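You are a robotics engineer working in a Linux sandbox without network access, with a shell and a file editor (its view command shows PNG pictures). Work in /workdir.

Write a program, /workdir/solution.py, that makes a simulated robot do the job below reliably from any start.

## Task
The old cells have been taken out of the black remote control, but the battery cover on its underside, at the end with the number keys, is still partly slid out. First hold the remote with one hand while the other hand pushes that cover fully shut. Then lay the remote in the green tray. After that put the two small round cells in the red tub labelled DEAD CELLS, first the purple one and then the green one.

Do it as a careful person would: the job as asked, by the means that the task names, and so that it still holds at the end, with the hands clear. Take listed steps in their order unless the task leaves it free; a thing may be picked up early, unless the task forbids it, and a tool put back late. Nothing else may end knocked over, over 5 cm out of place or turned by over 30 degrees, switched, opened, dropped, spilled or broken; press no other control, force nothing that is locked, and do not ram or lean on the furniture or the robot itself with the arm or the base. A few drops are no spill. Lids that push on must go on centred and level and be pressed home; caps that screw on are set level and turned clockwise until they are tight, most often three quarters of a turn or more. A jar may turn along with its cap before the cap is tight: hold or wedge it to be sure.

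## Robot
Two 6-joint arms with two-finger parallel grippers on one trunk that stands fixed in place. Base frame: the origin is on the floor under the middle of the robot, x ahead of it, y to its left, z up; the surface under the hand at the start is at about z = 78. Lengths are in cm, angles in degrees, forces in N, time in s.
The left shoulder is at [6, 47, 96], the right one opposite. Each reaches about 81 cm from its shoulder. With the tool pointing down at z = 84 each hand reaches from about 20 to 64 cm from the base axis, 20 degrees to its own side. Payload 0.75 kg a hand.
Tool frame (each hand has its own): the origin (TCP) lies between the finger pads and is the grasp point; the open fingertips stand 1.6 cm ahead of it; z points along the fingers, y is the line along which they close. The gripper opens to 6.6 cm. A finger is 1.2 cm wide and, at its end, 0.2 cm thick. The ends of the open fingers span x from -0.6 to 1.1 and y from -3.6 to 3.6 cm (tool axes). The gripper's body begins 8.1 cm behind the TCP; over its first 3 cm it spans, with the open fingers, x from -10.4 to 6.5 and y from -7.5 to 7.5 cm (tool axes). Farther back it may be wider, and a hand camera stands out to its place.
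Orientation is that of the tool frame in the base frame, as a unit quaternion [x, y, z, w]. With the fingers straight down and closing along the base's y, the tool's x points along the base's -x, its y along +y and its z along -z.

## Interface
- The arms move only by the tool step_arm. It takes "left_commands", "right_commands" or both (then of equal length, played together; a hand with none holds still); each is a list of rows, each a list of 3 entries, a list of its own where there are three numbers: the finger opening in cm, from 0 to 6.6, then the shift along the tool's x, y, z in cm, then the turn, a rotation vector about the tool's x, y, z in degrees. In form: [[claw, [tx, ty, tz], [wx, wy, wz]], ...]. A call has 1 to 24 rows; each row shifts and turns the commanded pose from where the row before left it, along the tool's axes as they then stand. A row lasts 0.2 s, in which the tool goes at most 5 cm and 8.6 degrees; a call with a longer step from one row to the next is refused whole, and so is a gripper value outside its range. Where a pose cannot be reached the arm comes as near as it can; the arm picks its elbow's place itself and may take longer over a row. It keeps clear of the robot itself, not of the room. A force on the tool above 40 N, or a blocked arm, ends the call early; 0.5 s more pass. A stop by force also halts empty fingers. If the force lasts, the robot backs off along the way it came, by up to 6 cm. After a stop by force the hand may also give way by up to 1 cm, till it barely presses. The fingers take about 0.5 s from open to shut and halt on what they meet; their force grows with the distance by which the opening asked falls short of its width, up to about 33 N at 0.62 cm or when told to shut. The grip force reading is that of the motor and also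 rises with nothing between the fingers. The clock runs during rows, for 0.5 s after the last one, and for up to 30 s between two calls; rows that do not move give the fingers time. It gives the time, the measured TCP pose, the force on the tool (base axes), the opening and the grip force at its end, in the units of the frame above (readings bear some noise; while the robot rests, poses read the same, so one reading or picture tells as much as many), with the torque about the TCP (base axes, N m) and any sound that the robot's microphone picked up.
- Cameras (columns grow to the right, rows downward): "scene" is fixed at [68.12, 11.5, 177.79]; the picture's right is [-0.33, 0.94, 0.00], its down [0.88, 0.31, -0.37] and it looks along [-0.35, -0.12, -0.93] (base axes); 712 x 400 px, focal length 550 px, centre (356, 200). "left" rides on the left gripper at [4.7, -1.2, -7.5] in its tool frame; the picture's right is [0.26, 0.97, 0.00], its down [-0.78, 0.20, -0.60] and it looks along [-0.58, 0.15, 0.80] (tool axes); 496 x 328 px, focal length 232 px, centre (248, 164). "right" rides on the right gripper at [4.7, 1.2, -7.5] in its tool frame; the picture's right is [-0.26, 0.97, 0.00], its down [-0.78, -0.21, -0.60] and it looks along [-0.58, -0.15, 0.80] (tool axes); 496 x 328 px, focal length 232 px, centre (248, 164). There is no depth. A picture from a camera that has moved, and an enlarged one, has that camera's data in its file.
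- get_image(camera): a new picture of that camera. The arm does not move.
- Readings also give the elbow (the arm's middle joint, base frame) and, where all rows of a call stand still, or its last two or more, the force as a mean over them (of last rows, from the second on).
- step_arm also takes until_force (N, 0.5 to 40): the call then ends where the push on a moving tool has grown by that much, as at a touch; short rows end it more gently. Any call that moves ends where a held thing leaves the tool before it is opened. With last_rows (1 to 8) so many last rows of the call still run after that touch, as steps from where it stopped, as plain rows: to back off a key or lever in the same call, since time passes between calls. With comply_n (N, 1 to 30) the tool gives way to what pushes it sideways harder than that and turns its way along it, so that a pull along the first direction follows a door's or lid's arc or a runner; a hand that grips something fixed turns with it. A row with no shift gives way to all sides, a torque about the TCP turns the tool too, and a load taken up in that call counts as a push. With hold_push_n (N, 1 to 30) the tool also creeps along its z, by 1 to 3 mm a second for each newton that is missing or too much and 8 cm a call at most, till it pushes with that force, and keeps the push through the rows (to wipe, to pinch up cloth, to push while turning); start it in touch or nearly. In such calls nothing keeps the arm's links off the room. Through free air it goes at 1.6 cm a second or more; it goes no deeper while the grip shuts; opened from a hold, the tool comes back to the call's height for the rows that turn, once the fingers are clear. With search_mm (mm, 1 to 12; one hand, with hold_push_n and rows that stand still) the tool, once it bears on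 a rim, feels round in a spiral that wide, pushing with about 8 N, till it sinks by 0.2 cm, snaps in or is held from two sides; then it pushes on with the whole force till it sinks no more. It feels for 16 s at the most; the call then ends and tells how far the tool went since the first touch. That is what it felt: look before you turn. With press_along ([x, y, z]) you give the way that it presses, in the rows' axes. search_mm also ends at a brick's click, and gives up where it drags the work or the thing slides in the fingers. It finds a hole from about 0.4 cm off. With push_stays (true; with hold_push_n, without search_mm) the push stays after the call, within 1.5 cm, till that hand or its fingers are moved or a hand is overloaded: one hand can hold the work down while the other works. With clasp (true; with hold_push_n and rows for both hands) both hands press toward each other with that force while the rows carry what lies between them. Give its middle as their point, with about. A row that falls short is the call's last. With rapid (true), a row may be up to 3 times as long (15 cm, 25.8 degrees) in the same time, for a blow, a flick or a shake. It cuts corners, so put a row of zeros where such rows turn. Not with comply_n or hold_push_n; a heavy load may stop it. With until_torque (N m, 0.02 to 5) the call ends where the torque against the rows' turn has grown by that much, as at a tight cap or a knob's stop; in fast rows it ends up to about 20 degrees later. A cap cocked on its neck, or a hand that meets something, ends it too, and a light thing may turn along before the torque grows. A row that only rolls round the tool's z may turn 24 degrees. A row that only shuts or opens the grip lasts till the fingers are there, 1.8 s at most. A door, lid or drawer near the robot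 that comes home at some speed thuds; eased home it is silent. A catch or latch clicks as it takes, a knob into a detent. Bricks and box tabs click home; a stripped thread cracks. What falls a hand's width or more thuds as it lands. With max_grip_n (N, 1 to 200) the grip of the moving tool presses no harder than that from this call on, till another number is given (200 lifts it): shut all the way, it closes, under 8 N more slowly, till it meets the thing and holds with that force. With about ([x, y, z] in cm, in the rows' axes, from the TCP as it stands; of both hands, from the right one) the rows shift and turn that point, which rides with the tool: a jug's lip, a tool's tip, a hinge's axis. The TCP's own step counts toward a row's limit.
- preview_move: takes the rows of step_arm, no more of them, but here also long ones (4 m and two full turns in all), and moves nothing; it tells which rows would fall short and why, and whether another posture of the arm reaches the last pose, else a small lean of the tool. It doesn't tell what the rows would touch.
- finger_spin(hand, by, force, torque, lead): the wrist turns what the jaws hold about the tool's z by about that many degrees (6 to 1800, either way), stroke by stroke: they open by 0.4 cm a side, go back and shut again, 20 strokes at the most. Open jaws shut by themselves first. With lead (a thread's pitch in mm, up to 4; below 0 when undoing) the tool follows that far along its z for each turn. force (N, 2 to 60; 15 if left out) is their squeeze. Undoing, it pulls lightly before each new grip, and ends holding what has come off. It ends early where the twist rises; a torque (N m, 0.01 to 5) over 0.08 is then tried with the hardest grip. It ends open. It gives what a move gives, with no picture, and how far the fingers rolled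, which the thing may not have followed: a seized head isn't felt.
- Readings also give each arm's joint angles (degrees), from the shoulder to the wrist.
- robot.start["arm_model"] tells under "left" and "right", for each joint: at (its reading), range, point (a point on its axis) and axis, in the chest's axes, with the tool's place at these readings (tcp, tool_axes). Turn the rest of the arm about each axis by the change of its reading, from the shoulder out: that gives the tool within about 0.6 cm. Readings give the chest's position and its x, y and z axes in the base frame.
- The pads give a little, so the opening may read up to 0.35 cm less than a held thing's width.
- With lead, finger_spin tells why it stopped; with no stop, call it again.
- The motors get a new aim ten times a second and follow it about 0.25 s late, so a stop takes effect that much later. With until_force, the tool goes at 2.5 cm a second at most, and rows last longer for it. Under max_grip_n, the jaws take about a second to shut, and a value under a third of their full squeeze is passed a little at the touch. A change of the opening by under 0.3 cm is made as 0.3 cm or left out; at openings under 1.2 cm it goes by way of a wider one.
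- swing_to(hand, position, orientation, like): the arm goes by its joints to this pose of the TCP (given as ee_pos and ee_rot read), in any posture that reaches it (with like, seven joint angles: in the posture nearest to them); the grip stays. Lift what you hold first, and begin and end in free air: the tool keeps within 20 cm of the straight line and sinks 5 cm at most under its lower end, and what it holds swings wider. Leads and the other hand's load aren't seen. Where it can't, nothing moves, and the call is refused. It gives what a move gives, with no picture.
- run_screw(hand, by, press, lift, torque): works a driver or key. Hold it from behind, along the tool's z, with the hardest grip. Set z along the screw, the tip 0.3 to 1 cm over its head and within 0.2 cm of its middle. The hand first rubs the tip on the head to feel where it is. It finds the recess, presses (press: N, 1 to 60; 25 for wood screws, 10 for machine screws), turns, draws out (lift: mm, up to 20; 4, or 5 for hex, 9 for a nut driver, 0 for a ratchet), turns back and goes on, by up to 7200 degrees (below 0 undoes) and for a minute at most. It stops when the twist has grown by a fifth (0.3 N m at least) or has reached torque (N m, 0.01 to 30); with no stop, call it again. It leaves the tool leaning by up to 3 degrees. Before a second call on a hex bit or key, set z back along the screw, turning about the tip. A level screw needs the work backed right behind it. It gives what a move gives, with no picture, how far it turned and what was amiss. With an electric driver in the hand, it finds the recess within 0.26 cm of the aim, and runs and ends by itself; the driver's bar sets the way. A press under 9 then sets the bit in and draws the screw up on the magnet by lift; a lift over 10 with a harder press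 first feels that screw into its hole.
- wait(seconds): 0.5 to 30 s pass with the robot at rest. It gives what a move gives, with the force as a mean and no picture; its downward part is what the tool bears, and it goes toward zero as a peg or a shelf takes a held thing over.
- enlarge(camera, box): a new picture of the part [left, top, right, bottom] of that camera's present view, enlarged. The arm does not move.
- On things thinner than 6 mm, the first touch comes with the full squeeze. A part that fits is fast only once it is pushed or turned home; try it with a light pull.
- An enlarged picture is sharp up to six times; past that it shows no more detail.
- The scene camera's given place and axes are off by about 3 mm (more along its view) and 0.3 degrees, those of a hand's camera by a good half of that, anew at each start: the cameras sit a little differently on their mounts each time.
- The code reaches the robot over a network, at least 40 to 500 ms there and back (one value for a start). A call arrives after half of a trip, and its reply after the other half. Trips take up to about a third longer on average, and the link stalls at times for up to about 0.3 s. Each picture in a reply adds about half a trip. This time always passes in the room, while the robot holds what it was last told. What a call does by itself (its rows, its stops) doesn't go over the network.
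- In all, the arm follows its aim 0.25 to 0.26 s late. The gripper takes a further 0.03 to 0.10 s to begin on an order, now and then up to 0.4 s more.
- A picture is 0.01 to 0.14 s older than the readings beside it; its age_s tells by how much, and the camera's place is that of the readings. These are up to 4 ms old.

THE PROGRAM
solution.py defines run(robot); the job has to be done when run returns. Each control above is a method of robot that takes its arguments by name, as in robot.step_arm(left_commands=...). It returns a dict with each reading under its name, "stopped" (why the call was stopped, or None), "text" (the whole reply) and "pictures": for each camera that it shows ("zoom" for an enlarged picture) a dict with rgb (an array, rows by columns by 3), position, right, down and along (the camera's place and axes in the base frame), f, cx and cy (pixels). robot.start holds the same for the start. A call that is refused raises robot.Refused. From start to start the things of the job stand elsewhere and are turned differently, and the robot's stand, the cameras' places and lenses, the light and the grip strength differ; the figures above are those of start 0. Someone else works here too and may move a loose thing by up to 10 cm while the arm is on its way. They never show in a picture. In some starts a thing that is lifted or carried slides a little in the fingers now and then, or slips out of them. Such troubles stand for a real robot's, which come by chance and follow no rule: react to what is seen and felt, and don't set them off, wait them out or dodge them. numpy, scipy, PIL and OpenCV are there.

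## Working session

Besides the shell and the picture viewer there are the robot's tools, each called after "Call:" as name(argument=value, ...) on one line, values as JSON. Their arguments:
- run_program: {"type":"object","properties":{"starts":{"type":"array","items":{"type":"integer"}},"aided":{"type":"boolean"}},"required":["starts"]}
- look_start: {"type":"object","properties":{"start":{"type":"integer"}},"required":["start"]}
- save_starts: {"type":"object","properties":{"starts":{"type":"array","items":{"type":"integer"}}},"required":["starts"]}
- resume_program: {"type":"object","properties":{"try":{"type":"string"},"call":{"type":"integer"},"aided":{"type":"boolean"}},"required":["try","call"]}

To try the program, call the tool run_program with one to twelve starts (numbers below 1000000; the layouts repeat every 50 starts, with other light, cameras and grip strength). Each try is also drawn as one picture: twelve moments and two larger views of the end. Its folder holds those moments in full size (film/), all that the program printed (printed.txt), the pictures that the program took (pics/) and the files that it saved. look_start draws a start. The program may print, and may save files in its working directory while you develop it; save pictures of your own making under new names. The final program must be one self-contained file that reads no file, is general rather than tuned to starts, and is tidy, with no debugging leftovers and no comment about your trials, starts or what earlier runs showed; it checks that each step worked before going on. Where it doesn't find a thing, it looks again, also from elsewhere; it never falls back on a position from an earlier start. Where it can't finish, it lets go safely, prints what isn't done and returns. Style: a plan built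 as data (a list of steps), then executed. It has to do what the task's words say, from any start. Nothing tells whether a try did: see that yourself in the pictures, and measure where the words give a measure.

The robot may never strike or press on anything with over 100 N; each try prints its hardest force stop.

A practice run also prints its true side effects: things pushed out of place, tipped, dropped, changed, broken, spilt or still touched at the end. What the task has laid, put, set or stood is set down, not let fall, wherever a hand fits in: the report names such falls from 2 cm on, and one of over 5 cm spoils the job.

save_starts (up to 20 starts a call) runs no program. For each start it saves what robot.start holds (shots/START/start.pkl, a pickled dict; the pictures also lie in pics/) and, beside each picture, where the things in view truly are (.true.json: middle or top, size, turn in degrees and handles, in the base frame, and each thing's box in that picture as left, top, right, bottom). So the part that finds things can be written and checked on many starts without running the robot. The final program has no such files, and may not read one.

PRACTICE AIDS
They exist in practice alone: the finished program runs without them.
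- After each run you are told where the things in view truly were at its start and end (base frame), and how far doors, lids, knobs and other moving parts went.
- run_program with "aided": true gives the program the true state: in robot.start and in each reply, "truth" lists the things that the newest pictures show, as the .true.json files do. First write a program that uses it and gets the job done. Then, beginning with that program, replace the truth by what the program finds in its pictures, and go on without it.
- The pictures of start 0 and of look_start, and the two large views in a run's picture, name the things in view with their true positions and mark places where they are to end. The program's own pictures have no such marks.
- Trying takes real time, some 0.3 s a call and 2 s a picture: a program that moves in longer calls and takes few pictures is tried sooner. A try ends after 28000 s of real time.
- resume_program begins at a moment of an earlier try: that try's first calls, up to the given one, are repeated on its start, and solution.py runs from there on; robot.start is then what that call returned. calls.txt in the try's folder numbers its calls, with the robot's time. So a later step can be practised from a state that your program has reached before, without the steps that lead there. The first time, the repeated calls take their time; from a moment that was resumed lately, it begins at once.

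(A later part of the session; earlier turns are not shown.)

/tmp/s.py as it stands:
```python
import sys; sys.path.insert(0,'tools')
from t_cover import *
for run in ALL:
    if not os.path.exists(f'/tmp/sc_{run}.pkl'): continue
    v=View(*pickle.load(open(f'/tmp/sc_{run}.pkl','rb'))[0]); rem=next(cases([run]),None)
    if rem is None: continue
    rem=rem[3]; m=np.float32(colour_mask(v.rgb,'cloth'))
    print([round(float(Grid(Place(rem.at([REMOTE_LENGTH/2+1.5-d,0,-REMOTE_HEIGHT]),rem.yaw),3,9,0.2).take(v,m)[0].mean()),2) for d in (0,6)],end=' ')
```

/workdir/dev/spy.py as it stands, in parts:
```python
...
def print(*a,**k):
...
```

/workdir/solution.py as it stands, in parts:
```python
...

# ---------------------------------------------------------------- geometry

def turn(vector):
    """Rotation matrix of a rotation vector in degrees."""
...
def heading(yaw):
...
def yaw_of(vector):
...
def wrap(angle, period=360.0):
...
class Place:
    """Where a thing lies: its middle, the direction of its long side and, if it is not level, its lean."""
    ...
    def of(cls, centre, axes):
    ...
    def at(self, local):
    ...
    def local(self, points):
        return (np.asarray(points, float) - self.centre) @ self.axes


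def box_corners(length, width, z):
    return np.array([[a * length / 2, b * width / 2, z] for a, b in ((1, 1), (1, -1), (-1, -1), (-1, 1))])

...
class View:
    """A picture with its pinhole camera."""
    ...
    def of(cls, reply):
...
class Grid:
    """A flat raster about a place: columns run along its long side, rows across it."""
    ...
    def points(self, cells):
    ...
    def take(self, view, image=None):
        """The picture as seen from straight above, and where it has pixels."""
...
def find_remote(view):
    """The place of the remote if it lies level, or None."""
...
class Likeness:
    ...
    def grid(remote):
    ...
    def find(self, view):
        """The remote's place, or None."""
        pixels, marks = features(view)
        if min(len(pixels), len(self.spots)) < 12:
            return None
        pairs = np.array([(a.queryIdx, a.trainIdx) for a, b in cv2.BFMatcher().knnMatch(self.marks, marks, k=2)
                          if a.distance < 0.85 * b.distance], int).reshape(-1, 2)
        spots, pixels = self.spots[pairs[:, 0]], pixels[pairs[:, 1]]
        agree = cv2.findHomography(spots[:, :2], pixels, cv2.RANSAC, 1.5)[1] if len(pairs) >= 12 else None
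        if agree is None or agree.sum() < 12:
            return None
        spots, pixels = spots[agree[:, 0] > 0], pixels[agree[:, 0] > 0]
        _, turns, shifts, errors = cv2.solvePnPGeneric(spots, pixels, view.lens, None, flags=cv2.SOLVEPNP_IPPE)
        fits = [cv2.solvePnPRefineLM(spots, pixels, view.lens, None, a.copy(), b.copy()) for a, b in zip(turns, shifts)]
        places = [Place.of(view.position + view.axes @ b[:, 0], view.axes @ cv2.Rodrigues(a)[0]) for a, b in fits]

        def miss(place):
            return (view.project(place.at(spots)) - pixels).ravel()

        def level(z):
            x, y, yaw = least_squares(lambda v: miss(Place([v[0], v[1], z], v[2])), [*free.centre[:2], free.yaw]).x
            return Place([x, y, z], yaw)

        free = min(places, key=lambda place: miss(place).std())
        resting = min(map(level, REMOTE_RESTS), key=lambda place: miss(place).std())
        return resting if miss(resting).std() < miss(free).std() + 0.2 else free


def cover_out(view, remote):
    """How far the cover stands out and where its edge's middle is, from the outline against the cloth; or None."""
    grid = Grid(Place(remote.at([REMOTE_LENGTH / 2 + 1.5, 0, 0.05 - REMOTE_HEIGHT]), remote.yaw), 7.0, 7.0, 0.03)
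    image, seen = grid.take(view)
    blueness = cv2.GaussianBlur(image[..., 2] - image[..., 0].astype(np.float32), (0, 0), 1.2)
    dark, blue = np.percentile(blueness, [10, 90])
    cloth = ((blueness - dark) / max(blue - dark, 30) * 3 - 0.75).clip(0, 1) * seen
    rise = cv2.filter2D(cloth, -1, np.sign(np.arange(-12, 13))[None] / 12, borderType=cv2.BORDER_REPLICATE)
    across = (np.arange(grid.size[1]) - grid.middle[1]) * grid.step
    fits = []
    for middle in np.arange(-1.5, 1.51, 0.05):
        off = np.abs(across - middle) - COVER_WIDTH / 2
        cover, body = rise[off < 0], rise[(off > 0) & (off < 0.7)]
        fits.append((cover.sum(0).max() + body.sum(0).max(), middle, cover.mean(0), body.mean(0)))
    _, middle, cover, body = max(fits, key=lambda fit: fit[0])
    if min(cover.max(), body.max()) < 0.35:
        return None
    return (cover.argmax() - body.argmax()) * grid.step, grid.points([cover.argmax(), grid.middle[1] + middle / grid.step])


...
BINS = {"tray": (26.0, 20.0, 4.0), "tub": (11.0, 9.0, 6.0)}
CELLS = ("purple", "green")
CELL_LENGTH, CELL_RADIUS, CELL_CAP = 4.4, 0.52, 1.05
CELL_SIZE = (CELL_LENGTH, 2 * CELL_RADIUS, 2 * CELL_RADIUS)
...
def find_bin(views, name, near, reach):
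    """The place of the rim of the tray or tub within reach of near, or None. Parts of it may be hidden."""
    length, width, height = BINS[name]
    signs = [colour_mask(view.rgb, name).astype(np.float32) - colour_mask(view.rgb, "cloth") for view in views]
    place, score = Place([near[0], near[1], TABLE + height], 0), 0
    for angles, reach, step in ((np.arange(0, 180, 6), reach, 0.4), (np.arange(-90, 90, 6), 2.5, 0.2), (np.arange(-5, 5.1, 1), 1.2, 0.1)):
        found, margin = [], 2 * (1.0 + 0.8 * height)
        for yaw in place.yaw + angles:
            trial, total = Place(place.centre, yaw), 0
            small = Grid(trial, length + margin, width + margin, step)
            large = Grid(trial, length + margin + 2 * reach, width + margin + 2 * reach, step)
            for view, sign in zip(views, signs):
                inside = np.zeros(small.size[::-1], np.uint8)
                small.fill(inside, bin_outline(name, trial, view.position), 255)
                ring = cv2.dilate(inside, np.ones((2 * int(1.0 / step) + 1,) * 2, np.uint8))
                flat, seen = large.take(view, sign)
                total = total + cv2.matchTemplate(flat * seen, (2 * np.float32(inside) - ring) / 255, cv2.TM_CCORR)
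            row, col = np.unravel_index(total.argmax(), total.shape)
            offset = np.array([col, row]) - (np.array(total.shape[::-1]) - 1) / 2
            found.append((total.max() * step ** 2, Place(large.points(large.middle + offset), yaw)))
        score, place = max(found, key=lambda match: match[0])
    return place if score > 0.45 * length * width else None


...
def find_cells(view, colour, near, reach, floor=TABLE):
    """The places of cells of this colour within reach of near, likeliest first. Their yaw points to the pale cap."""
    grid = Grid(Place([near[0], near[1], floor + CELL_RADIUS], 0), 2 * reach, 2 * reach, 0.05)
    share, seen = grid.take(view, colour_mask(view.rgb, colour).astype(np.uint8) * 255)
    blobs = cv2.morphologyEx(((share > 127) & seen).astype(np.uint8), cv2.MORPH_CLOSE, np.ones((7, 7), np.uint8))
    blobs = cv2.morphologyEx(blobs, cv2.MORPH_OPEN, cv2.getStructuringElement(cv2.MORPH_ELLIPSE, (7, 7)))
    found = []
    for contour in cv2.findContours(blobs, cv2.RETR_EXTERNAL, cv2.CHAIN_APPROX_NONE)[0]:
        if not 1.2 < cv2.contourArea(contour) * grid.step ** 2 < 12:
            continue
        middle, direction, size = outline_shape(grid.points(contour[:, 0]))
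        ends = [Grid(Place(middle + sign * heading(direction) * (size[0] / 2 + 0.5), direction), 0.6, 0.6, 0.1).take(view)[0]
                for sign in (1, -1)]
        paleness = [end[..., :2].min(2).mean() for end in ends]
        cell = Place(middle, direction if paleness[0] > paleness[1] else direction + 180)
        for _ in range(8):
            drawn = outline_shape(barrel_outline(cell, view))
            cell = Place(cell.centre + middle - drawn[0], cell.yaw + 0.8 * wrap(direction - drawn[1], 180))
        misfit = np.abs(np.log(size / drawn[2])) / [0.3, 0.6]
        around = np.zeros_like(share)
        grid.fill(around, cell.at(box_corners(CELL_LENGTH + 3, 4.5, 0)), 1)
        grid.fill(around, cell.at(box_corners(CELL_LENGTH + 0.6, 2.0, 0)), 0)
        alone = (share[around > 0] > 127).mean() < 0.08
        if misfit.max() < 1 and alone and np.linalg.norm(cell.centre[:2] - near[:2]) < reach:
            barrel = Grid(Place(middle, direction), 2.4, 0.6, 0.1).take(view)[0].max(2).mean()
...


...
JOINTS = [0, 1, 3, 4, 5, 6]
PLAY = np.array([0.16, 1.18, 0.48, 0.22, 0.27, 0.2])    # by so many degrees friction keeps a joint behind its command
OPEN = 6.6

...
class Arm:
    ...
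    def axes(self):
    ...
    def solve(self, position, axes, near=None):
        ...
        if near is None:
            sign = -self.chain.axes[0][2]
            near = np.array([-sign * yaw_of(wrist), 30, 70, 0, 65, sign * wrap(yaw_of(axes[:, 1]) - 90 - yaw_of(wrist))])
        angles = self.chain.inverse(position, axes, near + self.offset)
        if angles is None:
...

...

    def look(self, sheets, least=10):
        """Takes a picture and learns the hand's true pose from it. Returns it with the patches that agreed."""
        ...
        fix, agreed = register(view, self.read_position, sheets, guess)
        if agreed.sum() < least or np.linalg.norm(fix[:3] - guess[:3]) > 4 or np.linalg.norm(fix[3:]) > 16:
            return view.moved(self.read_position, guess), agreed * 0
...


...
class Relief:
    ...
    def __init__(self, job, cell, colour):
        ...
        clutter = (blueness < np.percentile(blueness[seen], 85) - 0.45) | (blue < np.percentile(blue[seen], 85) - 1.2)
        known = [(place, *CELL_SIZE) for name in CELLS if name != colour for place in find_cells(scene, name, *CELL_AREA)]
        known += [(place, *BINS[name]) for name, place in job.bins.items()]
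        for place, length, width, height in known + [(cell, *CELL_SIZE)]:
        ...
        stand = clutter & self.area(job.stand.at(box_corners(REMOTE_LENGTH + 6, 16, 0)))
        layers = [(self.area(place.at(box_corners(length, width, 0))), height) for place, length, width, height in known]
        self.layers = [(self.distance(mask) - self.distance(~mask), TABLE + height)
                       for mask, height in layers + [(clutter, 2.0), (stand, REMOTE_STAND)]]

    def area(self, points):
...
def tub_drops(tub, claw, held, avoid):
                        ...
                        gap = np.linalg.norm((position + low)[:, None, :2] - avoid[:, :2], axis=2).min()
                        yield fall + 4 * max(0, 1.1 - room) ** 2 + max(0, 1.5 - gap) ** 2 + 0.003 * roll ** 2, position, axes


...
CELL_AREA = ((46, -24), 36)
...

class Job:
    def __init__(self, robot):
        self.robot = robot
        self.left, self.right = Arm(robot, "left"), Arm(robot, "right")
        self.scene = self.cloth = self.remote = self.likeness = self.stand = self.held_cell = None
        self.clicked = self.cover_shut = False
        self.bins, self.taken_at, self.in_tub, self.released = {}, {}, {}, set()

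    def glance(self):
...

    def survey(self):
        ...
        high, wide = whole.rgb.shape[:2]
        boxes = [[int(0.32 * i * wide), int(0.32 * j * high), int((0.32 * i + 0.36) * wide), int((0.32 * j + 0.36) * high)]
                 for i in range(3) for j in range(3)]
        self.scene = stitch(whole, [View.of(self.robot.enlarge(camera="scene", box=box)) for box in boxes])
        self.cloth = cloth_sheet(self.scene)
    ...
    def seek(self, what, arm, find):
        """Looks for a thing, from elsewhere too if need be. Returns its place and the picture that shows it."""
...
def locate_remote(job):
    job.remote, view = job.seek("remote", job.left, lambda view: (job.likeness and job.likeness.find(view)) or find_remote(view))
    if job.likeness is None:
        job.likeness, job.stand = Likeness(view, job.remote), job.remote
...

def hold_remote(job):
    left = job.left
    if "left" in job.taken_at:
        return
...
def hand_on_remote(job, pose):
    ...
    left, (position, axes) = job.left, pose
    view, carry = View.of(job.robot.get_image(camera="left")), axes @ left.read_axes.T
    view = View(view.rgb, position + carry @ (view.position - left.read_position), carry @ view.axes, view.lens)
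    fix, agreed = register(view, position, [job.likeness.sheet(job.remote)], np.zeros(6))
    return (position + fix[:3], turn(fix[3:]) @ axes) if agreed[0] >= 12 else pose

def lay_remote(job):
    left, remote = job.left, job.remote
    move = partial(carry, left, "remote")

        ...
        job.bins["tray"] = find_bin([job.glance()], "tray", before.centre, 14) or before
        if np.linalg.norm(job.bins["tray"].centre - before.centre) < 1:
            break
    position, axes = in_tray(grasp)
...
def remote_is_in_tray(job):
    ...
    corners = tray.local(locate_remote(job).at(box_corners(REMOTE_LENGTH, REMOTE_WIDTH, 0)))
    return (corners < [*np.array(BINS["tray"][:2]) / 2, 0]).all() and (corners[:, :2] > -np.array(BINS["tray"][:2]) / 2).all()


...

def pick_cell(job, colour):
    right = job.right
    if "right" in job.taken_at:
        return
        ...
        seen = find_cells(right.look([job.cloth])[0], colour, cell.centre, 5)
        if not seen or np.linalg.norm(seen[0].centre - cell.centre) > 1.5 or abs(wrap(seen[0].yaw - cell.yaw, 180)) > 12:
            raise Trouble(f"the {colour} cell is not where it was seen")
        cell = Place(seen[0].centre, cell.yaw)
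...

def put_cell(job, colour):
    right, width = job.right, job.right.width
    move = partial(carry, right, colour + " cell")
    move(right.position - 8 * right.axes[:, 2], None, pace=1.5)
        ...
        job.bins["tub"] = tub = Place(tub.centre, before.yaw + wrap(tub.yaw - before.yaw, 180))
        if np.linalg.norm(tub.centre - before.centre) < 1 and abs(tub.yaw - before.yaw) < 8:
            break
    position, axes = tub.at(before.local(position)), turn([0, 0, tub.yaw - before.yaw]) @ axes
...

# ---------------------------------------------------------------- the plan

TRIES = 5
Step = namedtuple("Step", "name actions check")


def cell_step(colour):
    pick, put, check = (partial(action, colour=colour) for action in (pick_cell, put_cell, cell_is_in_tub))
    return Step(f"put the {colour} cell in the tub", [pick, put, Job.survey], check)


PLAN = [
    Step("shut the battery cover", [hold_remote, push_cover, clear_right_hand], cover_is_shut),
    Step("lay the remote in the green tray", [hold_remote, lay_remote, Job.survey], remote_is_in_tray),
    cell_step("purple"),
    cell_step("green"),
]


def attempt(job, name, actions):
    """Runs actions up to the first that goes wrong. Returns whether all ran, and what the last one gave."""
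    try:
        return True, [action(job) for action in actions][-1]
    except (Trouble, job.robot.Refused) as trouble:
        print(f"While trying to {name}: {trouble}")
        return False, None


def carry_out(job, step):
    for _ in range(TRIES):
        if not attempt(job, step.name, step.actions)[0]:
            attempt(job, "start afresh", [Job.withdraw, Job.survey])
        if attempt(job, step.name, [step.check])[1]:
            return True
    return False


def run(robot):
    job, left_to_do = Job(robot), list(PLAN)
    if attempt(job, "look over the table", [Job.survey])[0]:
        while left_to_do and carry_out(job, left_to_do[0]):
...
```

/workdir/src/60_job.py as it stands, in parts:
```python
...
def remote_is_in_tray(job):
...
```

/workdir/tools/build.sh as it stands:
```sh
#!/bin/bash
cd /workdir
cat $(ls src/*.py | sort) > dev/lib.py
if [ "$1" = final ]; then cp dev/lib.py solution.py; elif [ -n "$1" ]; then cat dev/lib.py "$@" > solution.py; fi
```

```bash
cd /workdir && python3 - <<'EOF'
def sub(path, old, new):
    t=open(path).read()
    if t.count(old)!=1: print('NO MATCH',path,t.count(old),old[:80]); return
    open(path,'w').write(t.replace(old,new))
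B,V,R,T,A,J,P=['src/%s.py'%n for n in ('10_base','20_view','30_remote','40_things','50_arm','60_job','70_plan')]
t=open(T).read(); i=t.index('\n\n# ------'); open(R,'a').write(t[:i]); open(T,'w').write(t[i:])
sub(R,'''    return (cover.argmax() - body.argmax()) * grid.step, grid.points([cover.argmax(), grid.middle[1] + middle / grid.step])
''','''    edge = grid.points([cover.argmax(), grid.middle[1] + middle / grid.step])
    return (cover.argmax() - body.argmax()) * grid.step, edge
''')
sub(R,'_, turns, shifts, errors = cv2','_, turns, shifts, _ = cv2')
sub(T,'''    for angles, reach, step in ((np.arange(0, 180, 6), reach, 0.4), (np.arange(-90, 90, 6), 2.5, 0.2), (np.arange(-5, 5.1, 1), 1.2, 0.1)):
''','''    stages = ((np.arange(0, 180, 6), reach, 0.4), (np.arange(-90, 90, 6), 2.5, 0.2), (np.arange(-5, 6), 1.2, 0.1))
    for angles, reach, step in stages:
''')
sub(T,'''        ends = [Grid(Place(middle + sign * heading(direction) * (size[0] / 2 + 0.5), direction), 0.6, 0.6, 0.1).take(view)[0]
                for sign in (1, -1)]
''','''        beyond = heading(direction) * (size[0] / 2 + 0.5)
        ends = [Grid(Place(middle + sign * beyond, direction), 0.6, 0.6, 0.1).take(view)[0] for sign in (1, -1)]
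''')
sub(A,'''PLAY = np.array([0.16, 1.18, 0.48, 0.22, 0.27, 0.2])    # by so many degrees friction keeps a joint behind its command
''','''PLAY = np.array([0.16, 1.18, 0.48, 0.22, 0.27, 0.2])    # how far friction keeps each joint behind its command
''')
sub(A,'''            sign = -self.chain.axes[0][2]
            near = np.array([-sign * yaw_of(wrist), 30, 70, 0, 65, sign * wrap(yaw_of(axes[:, 1]) - 90 - yaw_of(wrist))])
''','''            sign, bearing = -self.chain.axes[0][2], yaw_of(wrist)
            near = np.array([-sign * bearing, 30, 70, 0, 65, sign * wrap(yaw_of(axes[:, 1]) - 90 - bearing)])
''')
sub(A,'''    def look(self, sheets, least=10):''','''    def look(self, sheets):''')
sub(A,'agreed.sum() < least or','agreed.sum() < 10 or')
sub(J,'''        known = [(place, *CELL_SIZE) for name in CELLS if name != colour for place in find_cells(scene, name, *CELL_AREA)]
''','''        known = [(place, *CELL_SIZE) for name in CELLS - {colour} for place in find_cells(scene, name, *CELL_AREA)]
''')
sub(T,'CELLS = ("purple", "green")','CELLS = {"purple", "green"}')
sub(J,'''        layers = [(self.area(place.at(box_corners(length, width, 0))), height) for place, length, width, height in known]
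''','''        layers = [(self.area(place.at(box_corners(*size[:2], 0))), size[2]) for place, *size in known]
''')
sub(J,'''                        yield fall + 4 * max(0, 1.1 - room) ** 2 + max(0, 1.5 - gap) ** 2 + 0.003 * roll ** 2, position, axes
''','''                        tight = 4 * max(0, 1.1 - room) ** 2 + max(0, 1.5 - gap) ** 2
                        yield fall + tight + 0.003 * roll ** 2, position, axes
''')
sub(J,'''        boxes = [[int(0.32 * i * wide), int(0.32 * j * high), int((0.32 * i + 0.36) * wide), int((0.32 * j + 0.36) * high)]
                 for i in range(3) for j in range(3)]
''','''        boxes = [[int(left * wide), int(top * high), int((left + 0.36) * wide), int((top + 0.36) * high)]
                 for left in (0, 0.32, 0.64) for top in (0, 0.32, 0.64)]
''')
sub(J,'''    job.remote, view = job.seek("remote", job.left, lambda view: (job.likeness and job.likeness.find(view)) or find_remote(view))
''','''    def find(view):
        return (job.likeness and job.likeness.find(view)) or find_remote(view)

    job.remote, view = job.seek("remote", job.left, find)
''')
sub(J,'''    view, carry = View.of(job.robot.get_image(camera="left")), axes @ left.read_axes.T
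    view = View(view.rgb, position + carry @ (view.position - left.read_position), carry @ view.axes, view.lens)
''','''    view, back = View.of(job.robot.get_image(camera="left")), axes @ left.read_axes.T
    view = View(view.rgb, position + back @ (view.position - left.read_position), back @ view.axes, view.lens)
''')
sub(J,'''    return (corners < [*np.array(BINS["tray"][:2]) / 2, 0]).all() and (corners[:, :2] > -np.array(BINS["tray"][:2]) / 2).all()
''','''    return (np.abs(corners[:, :2]) < np.array(BINS["tray"][:2]) / 2).all() and (corners[:, 2] < 0).all()
''')
sub(J,'''        if not seen or np.linalg.norm(seen[0].centre - cell.centre) > 1.5 or abs(wrap(seen[0].yaw - cell.yaw, 180)) > 12:
''','''        if not (seen and seen[0].near(cell, 1.5, 12)):
''')
sub(J,'''        if np.linalg.norm(tub.centre - before.centre) < 1 and abs(tub.yaw - before.yaw) < 8:
''','''        if tub.near(before, 1, 8):
''')
sub(J,'''        if np.linalg.norm(job.bins["tray"].centre - before.centre) < 1:
''','''        if job.bins["tray"].near(before, 1, 8):
''')
sub(B,'''        return (np.asarray(points, float) - self.centre) @ self.axes
''','''        return (np.asarray(points, float) - self.centre) @ self.axes

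    def near(self, other, distance, angle):
        return np.linalg.norm(self.centre - other.centre) < distance and abs(wrap(self.yaw - other.yaw, 180)) < angle
''')
sub(J,'''        self.scene = self.cloth = self.remote = self.likeness = self.stand = self.held_cell = None
        self.clicked = self.cover_shut = False
        self.bins, self.taken_at, self.in_tub, self.released = {}, {}, {}, set()
''','''        self.scene = self.cloth = None                      # the last picture of the table, and the cloth in it
        self.remote = self.stand = self.likeness = None     # the remote's place, its first place and its looks
        self.clicked = self.cover_shut = False
        self.bins = {}                                      # the places of the tray and the tub
        self.taken_at = {}                                  # for a hand that holds something, the pose of its grasp
        self.held_cell = None                               # points along the held cell, in the tool's frame
        self.released, self.in_tub = set(), {}              # the cells let go in the tub, and where they were seen
''')
sub(J,'class Job:\n','class Job:\n    """The two arms and what is known of the things."""\n\n')
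sub(J,'''def hold_remote(job):
''','''def hold_remote(job):
    """Takes the remote by its sides with the left hand, unless that holds it already."""
''')
sub(J,'''def lay_remote(job):
''','''def lay_remote(job):
    """Carries the remote over the tray, following the tray if it has been moved, and sets it on its floor."""
''')
sub(J,'''def pick_cell(job, colour):
''','''def pick_cell(job, colour):
    """Takes a cell with the right hand, looking at it again on the way down."""
''')
sub(J,'''def put_cell(job, colour):
''','''def put_cell(job, colour):
    """Carries the cell over the tub, following the tub if it has been moved, and sets it on its floor."""
''')
open(P,'w').write('''

# ---------------------------------------------------------------- the plan

TRIES = 5
Step = namedtuple("Step", "name actions check")


def table_is_seen(job):
    return job.cloth is not None


def cell_step(colour):
    pick, put, check = (partial(action, colour=colour) for action in (pick_cell, put_cell, cell_is_in_tub))
    return Step(f"put the {colour} cell in the tub", [pick, put, Job.survey], check)


PLAN = [
    Step("look over the table", [Job.survey], table_is_seen),
    Step("shut the battery cover", [hold_remote, push_cover, clear_right_hand], cover_is_shut),
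    Step("lay the remote in the green tray", [hold_remote, lay_remote, Job.survey], remote_is_in_tray),
    cell_step("purple"),
    cell_step("green"),
]


def attempt(job, name, actions):
    """Runs actions up to the first that goes wrong. Returns whether all ran, and what the last one gave."""
    try:
        return True, [action(job) for action in actions][-1]
    except Exception as trouble:
        print(f"While trying to {name}: {trouble}")
        return False, None


def carry_out(job, step):
    """Repeats a step until its check is passed, from a fresh look after any trouble."""
    for _ in range(TRIES):
        if not attempt(job, step.name, step.actions)[0]:
            attempt(job, "start afresh", [Job.withdraw, Job.survey])
        if attempt(job, step.name, [step.check])[1]:
            return True
    return False


def run(robot):
    job, left_to_do = Job(robot), list(PLAN)
    while left_to_do and carry_out(job, left_to_do[0]):
        left_to_do.pop(0)
    attempt(job, "take the hands away", [Job.withdraw])
    print("Not done: " + "; ".join(step.name for step in left_to_do) if left_to_do else "All done.")
''')
EOF
tools/build.sh final; awk 'length>120{print FILENAME": "FNR": "length}' solution.py; python3 -c "import solution" && sed -n '/^# -* choosing a pose/,$p' solution.py | sed -n '125,440p'
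```

```text
                    for across in np.arange(-2.5, 2.6, 0.5):
                        position = np.r_[tub.at([along, across, 0])[:2], height]
                        room = (inside - np.abs(tub.local(position + in_tub)[:, :2])).min()
                        gap = np.linalg.norm((position + low)[:, None, :2] - avoid[:, :2], axis=2).min()
                        tight = 4 * max(0, 1.1 - room) ** 2 + max(0, 1.5 - gap) ** 2
                        yield fall + tight + 0.003 * roll ** 2, position, axes


# ---------------------------------------------------------------- the robot and what it knows

PARK = np.array([80, -15, 100, 0, 95, 0.0])
BIN_AREAS = {"tray": ((44, 28), 28), "tub": ((42, -30), 27)}
CELL_AREA = ((46, -24), 36)
LOOKOUTS = {"left": [(32, 8), (32, 32), (44, 20)], "right": [(32, -14), (30, -36), (44, -26)]}


class Job:
    """The two arms and what is known of the things."""

    def __init__(self, robot):
        self.robot = robot
        self.left, self.right = Arm(robot, "left"), Arm(robot, "right")
        self.scene = self.cloth = None                      # the last picture of the table, and the cloth in it
        self.remote = self.stand = self.likeness = None     # the remote's place, its first place and its looks
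        self.clicked = self.cover_shut = False
        self.bins = {}                                      # the places of the tray and the tub
        self.taken_at = {}                                  # for a hand that holds something, the pose of its grasp
        self.held_cell = None                               # points along the held cell, in the tool's frame
        self.released, self.in_tub = set(), {}              # the cells let go in the tub, and where they were seen

    def glance(self):
        return View.of(self.robot.get_image(camera="scene"))

    def survey(self):
        """Takes both hands out of the way and makes a sharp picture of the whole table."""
        for arm in (self.right, self.left):
            self.park(arm)
        whole = self.glance()
        high, wide = whole.rgb.shape[:2]
        boxes = [[int(left * wide), int(top * high), int((left + 0.36) * wide), int((top + 0.36) * high)]
                 for left in (0, 0.32, 0.64) for top in (0, 0.32, 0.64)]
        self.scene = stitch(whole, [View.of(self.robot.enlarge(camera="scene", box=box)) for box in boxes])
        self.cloth = cloth_sheet(self.scene)

    def views(self, arm, spots):
        """The last picture of the whole table, then the hand's pictures from above these spots."""
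        yield self.scene
        for spot in spots:
            position, axes = np.r_[spot[:2], CRUISE + 2], tool_axes(yaw_of(spot - arm.chain.shoulder[:2]) / 2, -10)
            if arm.solve(position, axes) is not None:
                self.approach(arm, position, axes)
                yield arm.look([self.cloth])[0]

    def seek(self, what, arm, find):
        """Looks for a thing, from elsewhere too if need be. Returns its place and the picture that shows it."""
        for view in self.views(arm, np.array(LOOKOUTS[arm.side])):
            place = find(view)
            if place is not None:
                return place, view
        raise Trouble(f"the {what} is not to be seen")

    def seek_bin(self, name, arm):
        self.bins[name] = self.seek(name, arm, lambda view: find_bin([view], name, *BIN_AREAS[name]))[0]
        return self.bins[name]

    def rise(self, arm):
        """Draws the hand back along its fingers and lifts it above everything."""
        if arm.position[2] < CRUISE - 2:
            arm.line(arm.position - min(8, CRUISE - arm.position[2]) * arm.axes[:, 2])
        if arm.position[2] < CRUISE - 2:
            arm.line(np.r_[arm.position[:2], CRUISE], pace=3)

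    def park(self, arm):
        if np.abs(arm.angles - PARK).max() > 5:
            self.rise(arm)
            arm.swing(PARK)

    def approach(self, arm, position, axes, claw=OPEN):
        """Brings a hand above a pose. If it is empty, it takes this opening on the way."""
        self.rise(arm)
        above = overhead(arm, position, axes)
        if above is None:
            raise Trouble(f"the {arm.side} hand cannot get above it")
        arm.swing(above, claw=None if arm.side in self.taken_at else claw)

    def let_go(self, arm):
        """Sets what a hand still holds back where it was taken, and opens it."""
        if arm.side in self.taken_at and arm.width > 0.4:
            position, axes = self.taken_at[arm.side]
            if np.linalg.norm(arm.position - position) > 2.5:
                self.approach(arm, position - 4 * axes[:, 2], axes)
                arm.line(position - 4 * axes[:, 2], axes)
            arm.line(position, axes, pace=1, touch=True)
            arm.grip(min(OPEN, arm.width + 1.8))
        self.taken_at.pop(arm.side, None)

    def withdraw(self):
        """Lets go of everything and takes both hands out of the way."""
        for arm in (self.right, self.left):
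            self.let_go(arm)
            self.park(arm)


def carry(arm, what, position, axes, swing=False, **options):
    """Moves a hand that holds something, and makes sure that it still does."""
    width = arm.width
    if swing:
        arm.swing(arm.reach(position, axes), pace=3)
    else:
        arm.line(position, axes, **options)
    if arm.width < max(0.4, width - 0.5):
        raise Trouble(f"the {what} slipped out of the {arm.side} hand")


# ---------------------------------------------------------------- the remote

def locate_remote(job):
    def find(view):
        return (job.likeness and job.likeness.find(view)) or find_remote(view)

    job.remote, view = job.seek("remote", job.left, find)
    if job.likeness is None:
        job.likeness, job.stand = Likeness(view, job.remote), job.remote
    return job.remote


def hold_remote(job):
    """Takes the remote by its sides with the left hand, unless that holds it already."""
    left = job.left
    if "left" in job.taken_at:
        return
    job.seek_bin("tray", left)
    remote = locate_remote(job)
    position, axes = easiest(left, remote_grasps(remote, (0, 180) if job.cover_shut else (0,)))
    sheets = [job.likeness.sheet(remote)] + [job.cloth] * bool(remote.axes[2, 2] > 0.9999)
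    job.approach(left, position - 10 * axes[:, 2], axes)
    left.look([job.cloth])
    for back in (6, 3, 0):
        left.line(position - back * axes[:, 2], axes)
        if left.look(sheets)[1][0] < 12:
            raise Trouble("the remote is not where it was seen")
    left.grip(0, rest=6)
    job.taken_at["left"] = left.position, left.axes
    if abs(left.width - REMOTE_WIDTH) > 0.5:
        raise Trouble("the left hand did not get the remote")


def bare_cover(job):
    """Lifts the remote unless its cover stands out over its support. Returns where the remote then is."""
    remote, left = job.remote, job.left
    beyond = Grid(Place(remote.at([REMOTE_LENGTH / 2 + 1.5, 0, -REMOTE_HEIGHT]), remote.yaw), 3, 9, 0.2)
    cloth = beyond.take(job.scene, np.float32(colour_mask(job.scene.rgb, "cloth")))[0].mean()
    if remote.centre[2] == REMOTE_RESTS[0] and cloth > 0.15:
        return remote
    raised = Place(np.r_[remote.centre[:2], REMOTE_RESTS[0] + 2.5], remote.yaw)
    carry(left, "remote", raised.at(remote.local(left.position)), raised.axes @ remote.axes.T @ left.axes, pace=1)
    return raised


def push_cover(job):
    """Pushes the cover's edge with the right hand's shut fingertips until it clicks."""
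    left, right, remote = job.left, job.right, bare_cover(job)
    axes, inward = tool_axes(remote.yaw, -28), -heading(remote.yaw)
    tip = axes @ [1.0, 0, 0.9]
    out, edge = 2.0, remote.at([REMOTE_LENGTH / 2 + 2, 0, 0.05 - REMOTE_HEIGHT])
    job.approach(right, edge - tip - 4 * inward + 9 * UP, axes, 0)
    right.look([job.cloth])
    for gap, above in ((1.2, 3), (1.3, 0)):
        right.line(edge - tip - gap * inward + above * UP, axes)
        seen = cover_out(right.look([job.cloth])[0], remote)
        out, edge = seen if seen and seen[0] > COVER_FLUSH else (out, edge)
    for extra in (3, 4, 5):
        for depth in np.arange(0, out + extra, 0.5):
            home = right.heard_click
            if right.press(edge - tip + depth * inward, axes) or home:
                break
        job.clicked = job.clicked or home or right.heard_click
        right.line(right.position - 2 * inward + 0.3 * UP, axes)
        left.follow(right.reply)
        if abs(left.width - REMOTE_WIDTH) > 0.5:
            raise Trouble("the remote slipped out of the left hand")
        seen = cover_out(right.look([job.cloth])[0], remote)
        if seen and seen[0] > COVER_FLUSH:
            out, edge = seen
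        elif job.clicked or (seen and seen[0] < COVER_FLUSH / 2 and extra == 5):
            job.cover_shut = True
            return
        right.line(edge - tip - inward, axes)
    raise Trouble("the cover did not shut")


def clear_right_hand(job):
    job.park(job.right)


def cover_is_shut(job):
    return job.cover_shut


def hand_on_remote(job, pose):
    """The left hand's pose as if the remote still lay where it was seen, from the hand's picture."""
    left, (position, axes) = job.left, pose
    view, back = View.of(job.robot.get_image(camera="left")), axes @ left.read_axes.T
    view = View(view.rgb, position + back @ (view.position - left.read_position), back @ view.axes, view.lens)
    fix, agreed = register(view, position, [job.likeness.sheet(job.remote)], np.zeros(6))
    return (position + fix[:3], turn(fix[3:]) @ axes) if agreed[0] >= 12 else pose


def lay_remote(job):
    """Carries the remote over the tray, following the tray if it has been moved, and sets it on its floor."""
    left, remote = job.left, job.remote
    move = partial(carry, left, "remote")

    def in_tray(pose):
        tray = job.bins["tray"]
        goal = Place(np.r_[tray.centre[:2], BIN_FLOOR + REMOTE_HEIGHT], remote.yaw + wrap(tray.yaw - remote.yaw, 180))
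        return goal.at(remote.local(pose[0])), goal.axes @ remote.axes.T @ pose[1]

    grasp = hand_on_remote(job, job.taken_at["left"])
    height = max(left.position[2], TABLE + BINS["tray"][2] + REMOTE_HEIGHT) + 2
    move(np.r_[left.position[:2], height], grasp[1], pace=1)
    for _ in range(4):
        position, axes = in_tray(grasp)
        move(np.r_[position[:2], height], axes, pace=1.5)
        grasp, before = hand_on_remote(job, grasp), job.bins["tray"]
        job.bins["tray"] = find_bin([job.glance()], "tray", before.centre, 14) or before
        if job.bins["tray"].near(before, 1, 8):
            break
    position, axes = in_tray(grasp)
    move(position + 4.5 * UP, axes, pace=1.5)
    left.look([job.cloth])
    position, axes = in_tray(hand_on_remote(job, grasp))
    move(position + 1.2 * UP, axes, pace=1)
    move(position - 0.1 * UP, axes, pace=0.5, touch=True)
    left.grip(OPEN)
    del job.taken_at["left"]


def remote_is_in_tray(job):
    tray = job.seek_bin("tray", job.left)
    corners = tray.local(locate_remote(job).at(box_corners(REMOTE_LENGTH, REMOTE_WIDTH, 0)))
    return (np.abs(corners[:, :2]) < np.array(BINS["tray"][:2]) / 2).all() and (corners[:, 2] < 0).all()


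# ---------------------------------------------------------------- the cells

def pick_cell(job, colour):
    """Takes a cell with the right hand, looking at it again on the way down."""
    right = job.right
    if "right" in job.taken_at:
        return
    job.seek_bin("tub", right)
    cell = job.seek(colour + " cell", right, lambda view: next(iter(find_cells(view, colour, *CELL_AREA)), None))[0]
    _, axes, claw = easiest(right, cell_grasps(cell, Relief(job, cell, colour)))
    job.approach(right, cell_pinch(cell, axes, claw) - 8 * axes[:, 2], axes, claw)
    right.look([job.cloth])
    for back in (8, 4.5, 2):
        right.line(cell_pinch(cell, axes, claw) - back * axes[:, 2], axes)
        seen = find_cells(right.look([job.cloth])[0], colour, cell.centre, 5)
        if not (seen and seen[0].near(cell, 1.5, 12)):
            raise Trouble(f"the {colour} cell is not where it was seen")
        cell = Place(seen[0].centre, cell.yaw)
    position = cell_pinch(cell, axes, claw)
    right.line(position - 0.2 * UP, axes, pace=0.7, touch=True)
    if right.position[2] > position[2] + 0.55:
        raise Trouble(f"the fingers do not get down beside the {colour} cell")
    right.grip(0, rest=5)
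    job.taken_at["right"] = right.position, right.axes
    job.held_cell = (along_cell(cell) - right.position) @ right.axes
    if not (0.6 < right.width < 1.3 or abs(right.width - CELL_LENGTH) < 0.5):
        raise Trouble(f"the right hand did not get the {colour} cell")


def put_cell(job, colour):
    """Carries the cell over the tub, following the tub if it has been moved, and sets it on its floor."""
    right, width = job.right, job.right.width
    move = partial(carry, right, colour + " cell")
    move(right.position - 8 * right.axes[:, 2], None, pace=1.5)
    height = TABLE + BINS["tub"][2] + 5.5
    move(np.r_[right.position[:2], height], None)
    for _ in range(4):
        before = job.bins["tub"]
        avoid = before.at(np.vstack(list(job.in_tub.values()) or [[0, 0, 0]]))
        position, axes = easiest(right, tub_drops(before, width + 0.8, job.held_cell, avoid))
        move(np.r_[position[:2], height], axes, swing=True)
        right.look([job.cloth])
        move(np.r_[position[:2], height], axes)
        tub = find_bin([right.look([job.cloth])[0], job.glance()], "tub", before.centre, 14)
        if tub is None:
            raise Trouble("the tub is not where it was seen")
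        job.bins["tub"] = tub = Place(tub.centre, before.yaw + wrap(tub.yaw - before.yaw, 180))
        if tub.near(before, 1, 8):
            break
    position, axes = tub.at(before.local(position)), turn([0, 0, tub.yaw - before.yaw]) @ axes
    move(np.r_[position[:2], height - 2], axes)
    move(position + 1.5 * UP, axes, pace=1.5)
    move(position, axes, pace=0.7, touch=True)
    right.grip(right.width + 0.9)
    del job.taken_at["right"]
    job.released.add(colour)
    right.line(right.position + 9 * UP, pace=1.5)


def cell_is_in_tub(job, colour):
    tub = job.seek_bin("tub", job.right)
    for view in job.views(job.right, tub.centre[:2] + np.array([[-2, 0], [2, 4], [2, -4]])):
        points = cell_in_tub(view, colour, tub)
        if points is not None:
            job.in_tub[colour] = points
            return True
        if colour not in job.released and find_cells(view, colour, *CELL_AREA):
            return False
    return False


# ---------------------------------------------------------------- the plan
```

```bash
cd /workdir && python3 - <<'EOF'
def sub(path, old, new):
    t=open(path).read(); assert t.count(old)==1,(path,old,t.count(old)); open(path,'w').write(t.replace(old,new))
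J='src/60_job.py'
sub(J,'''        self.released, self.in_tub = set(), {}              # the cells let go in the tub, and where they were seen
''','''        self.released = set()                               # what has been set down where it belongs
        self.in_tub = {}                                    # points along each cell in the tub, in the tub's frame
''')
sub(J,'''    del job.taken_at["left"]
''','''    del job.taken_at["left"]
    job.released.add("remote")
''')
sub(J,'''def remote_is_in_tray(job):
''','''def remote_is_in_tray(job):
    if "remote" not in job.released:
        return False
''')
EOF
tools/build.sh final; python3 -c "import solution"; grep -n "truth\|open(\|pickle\|say(" solution.py; md5sum solution.py
```

```text
fcbdd92639def6114659afef95c969ce  solution.py
```

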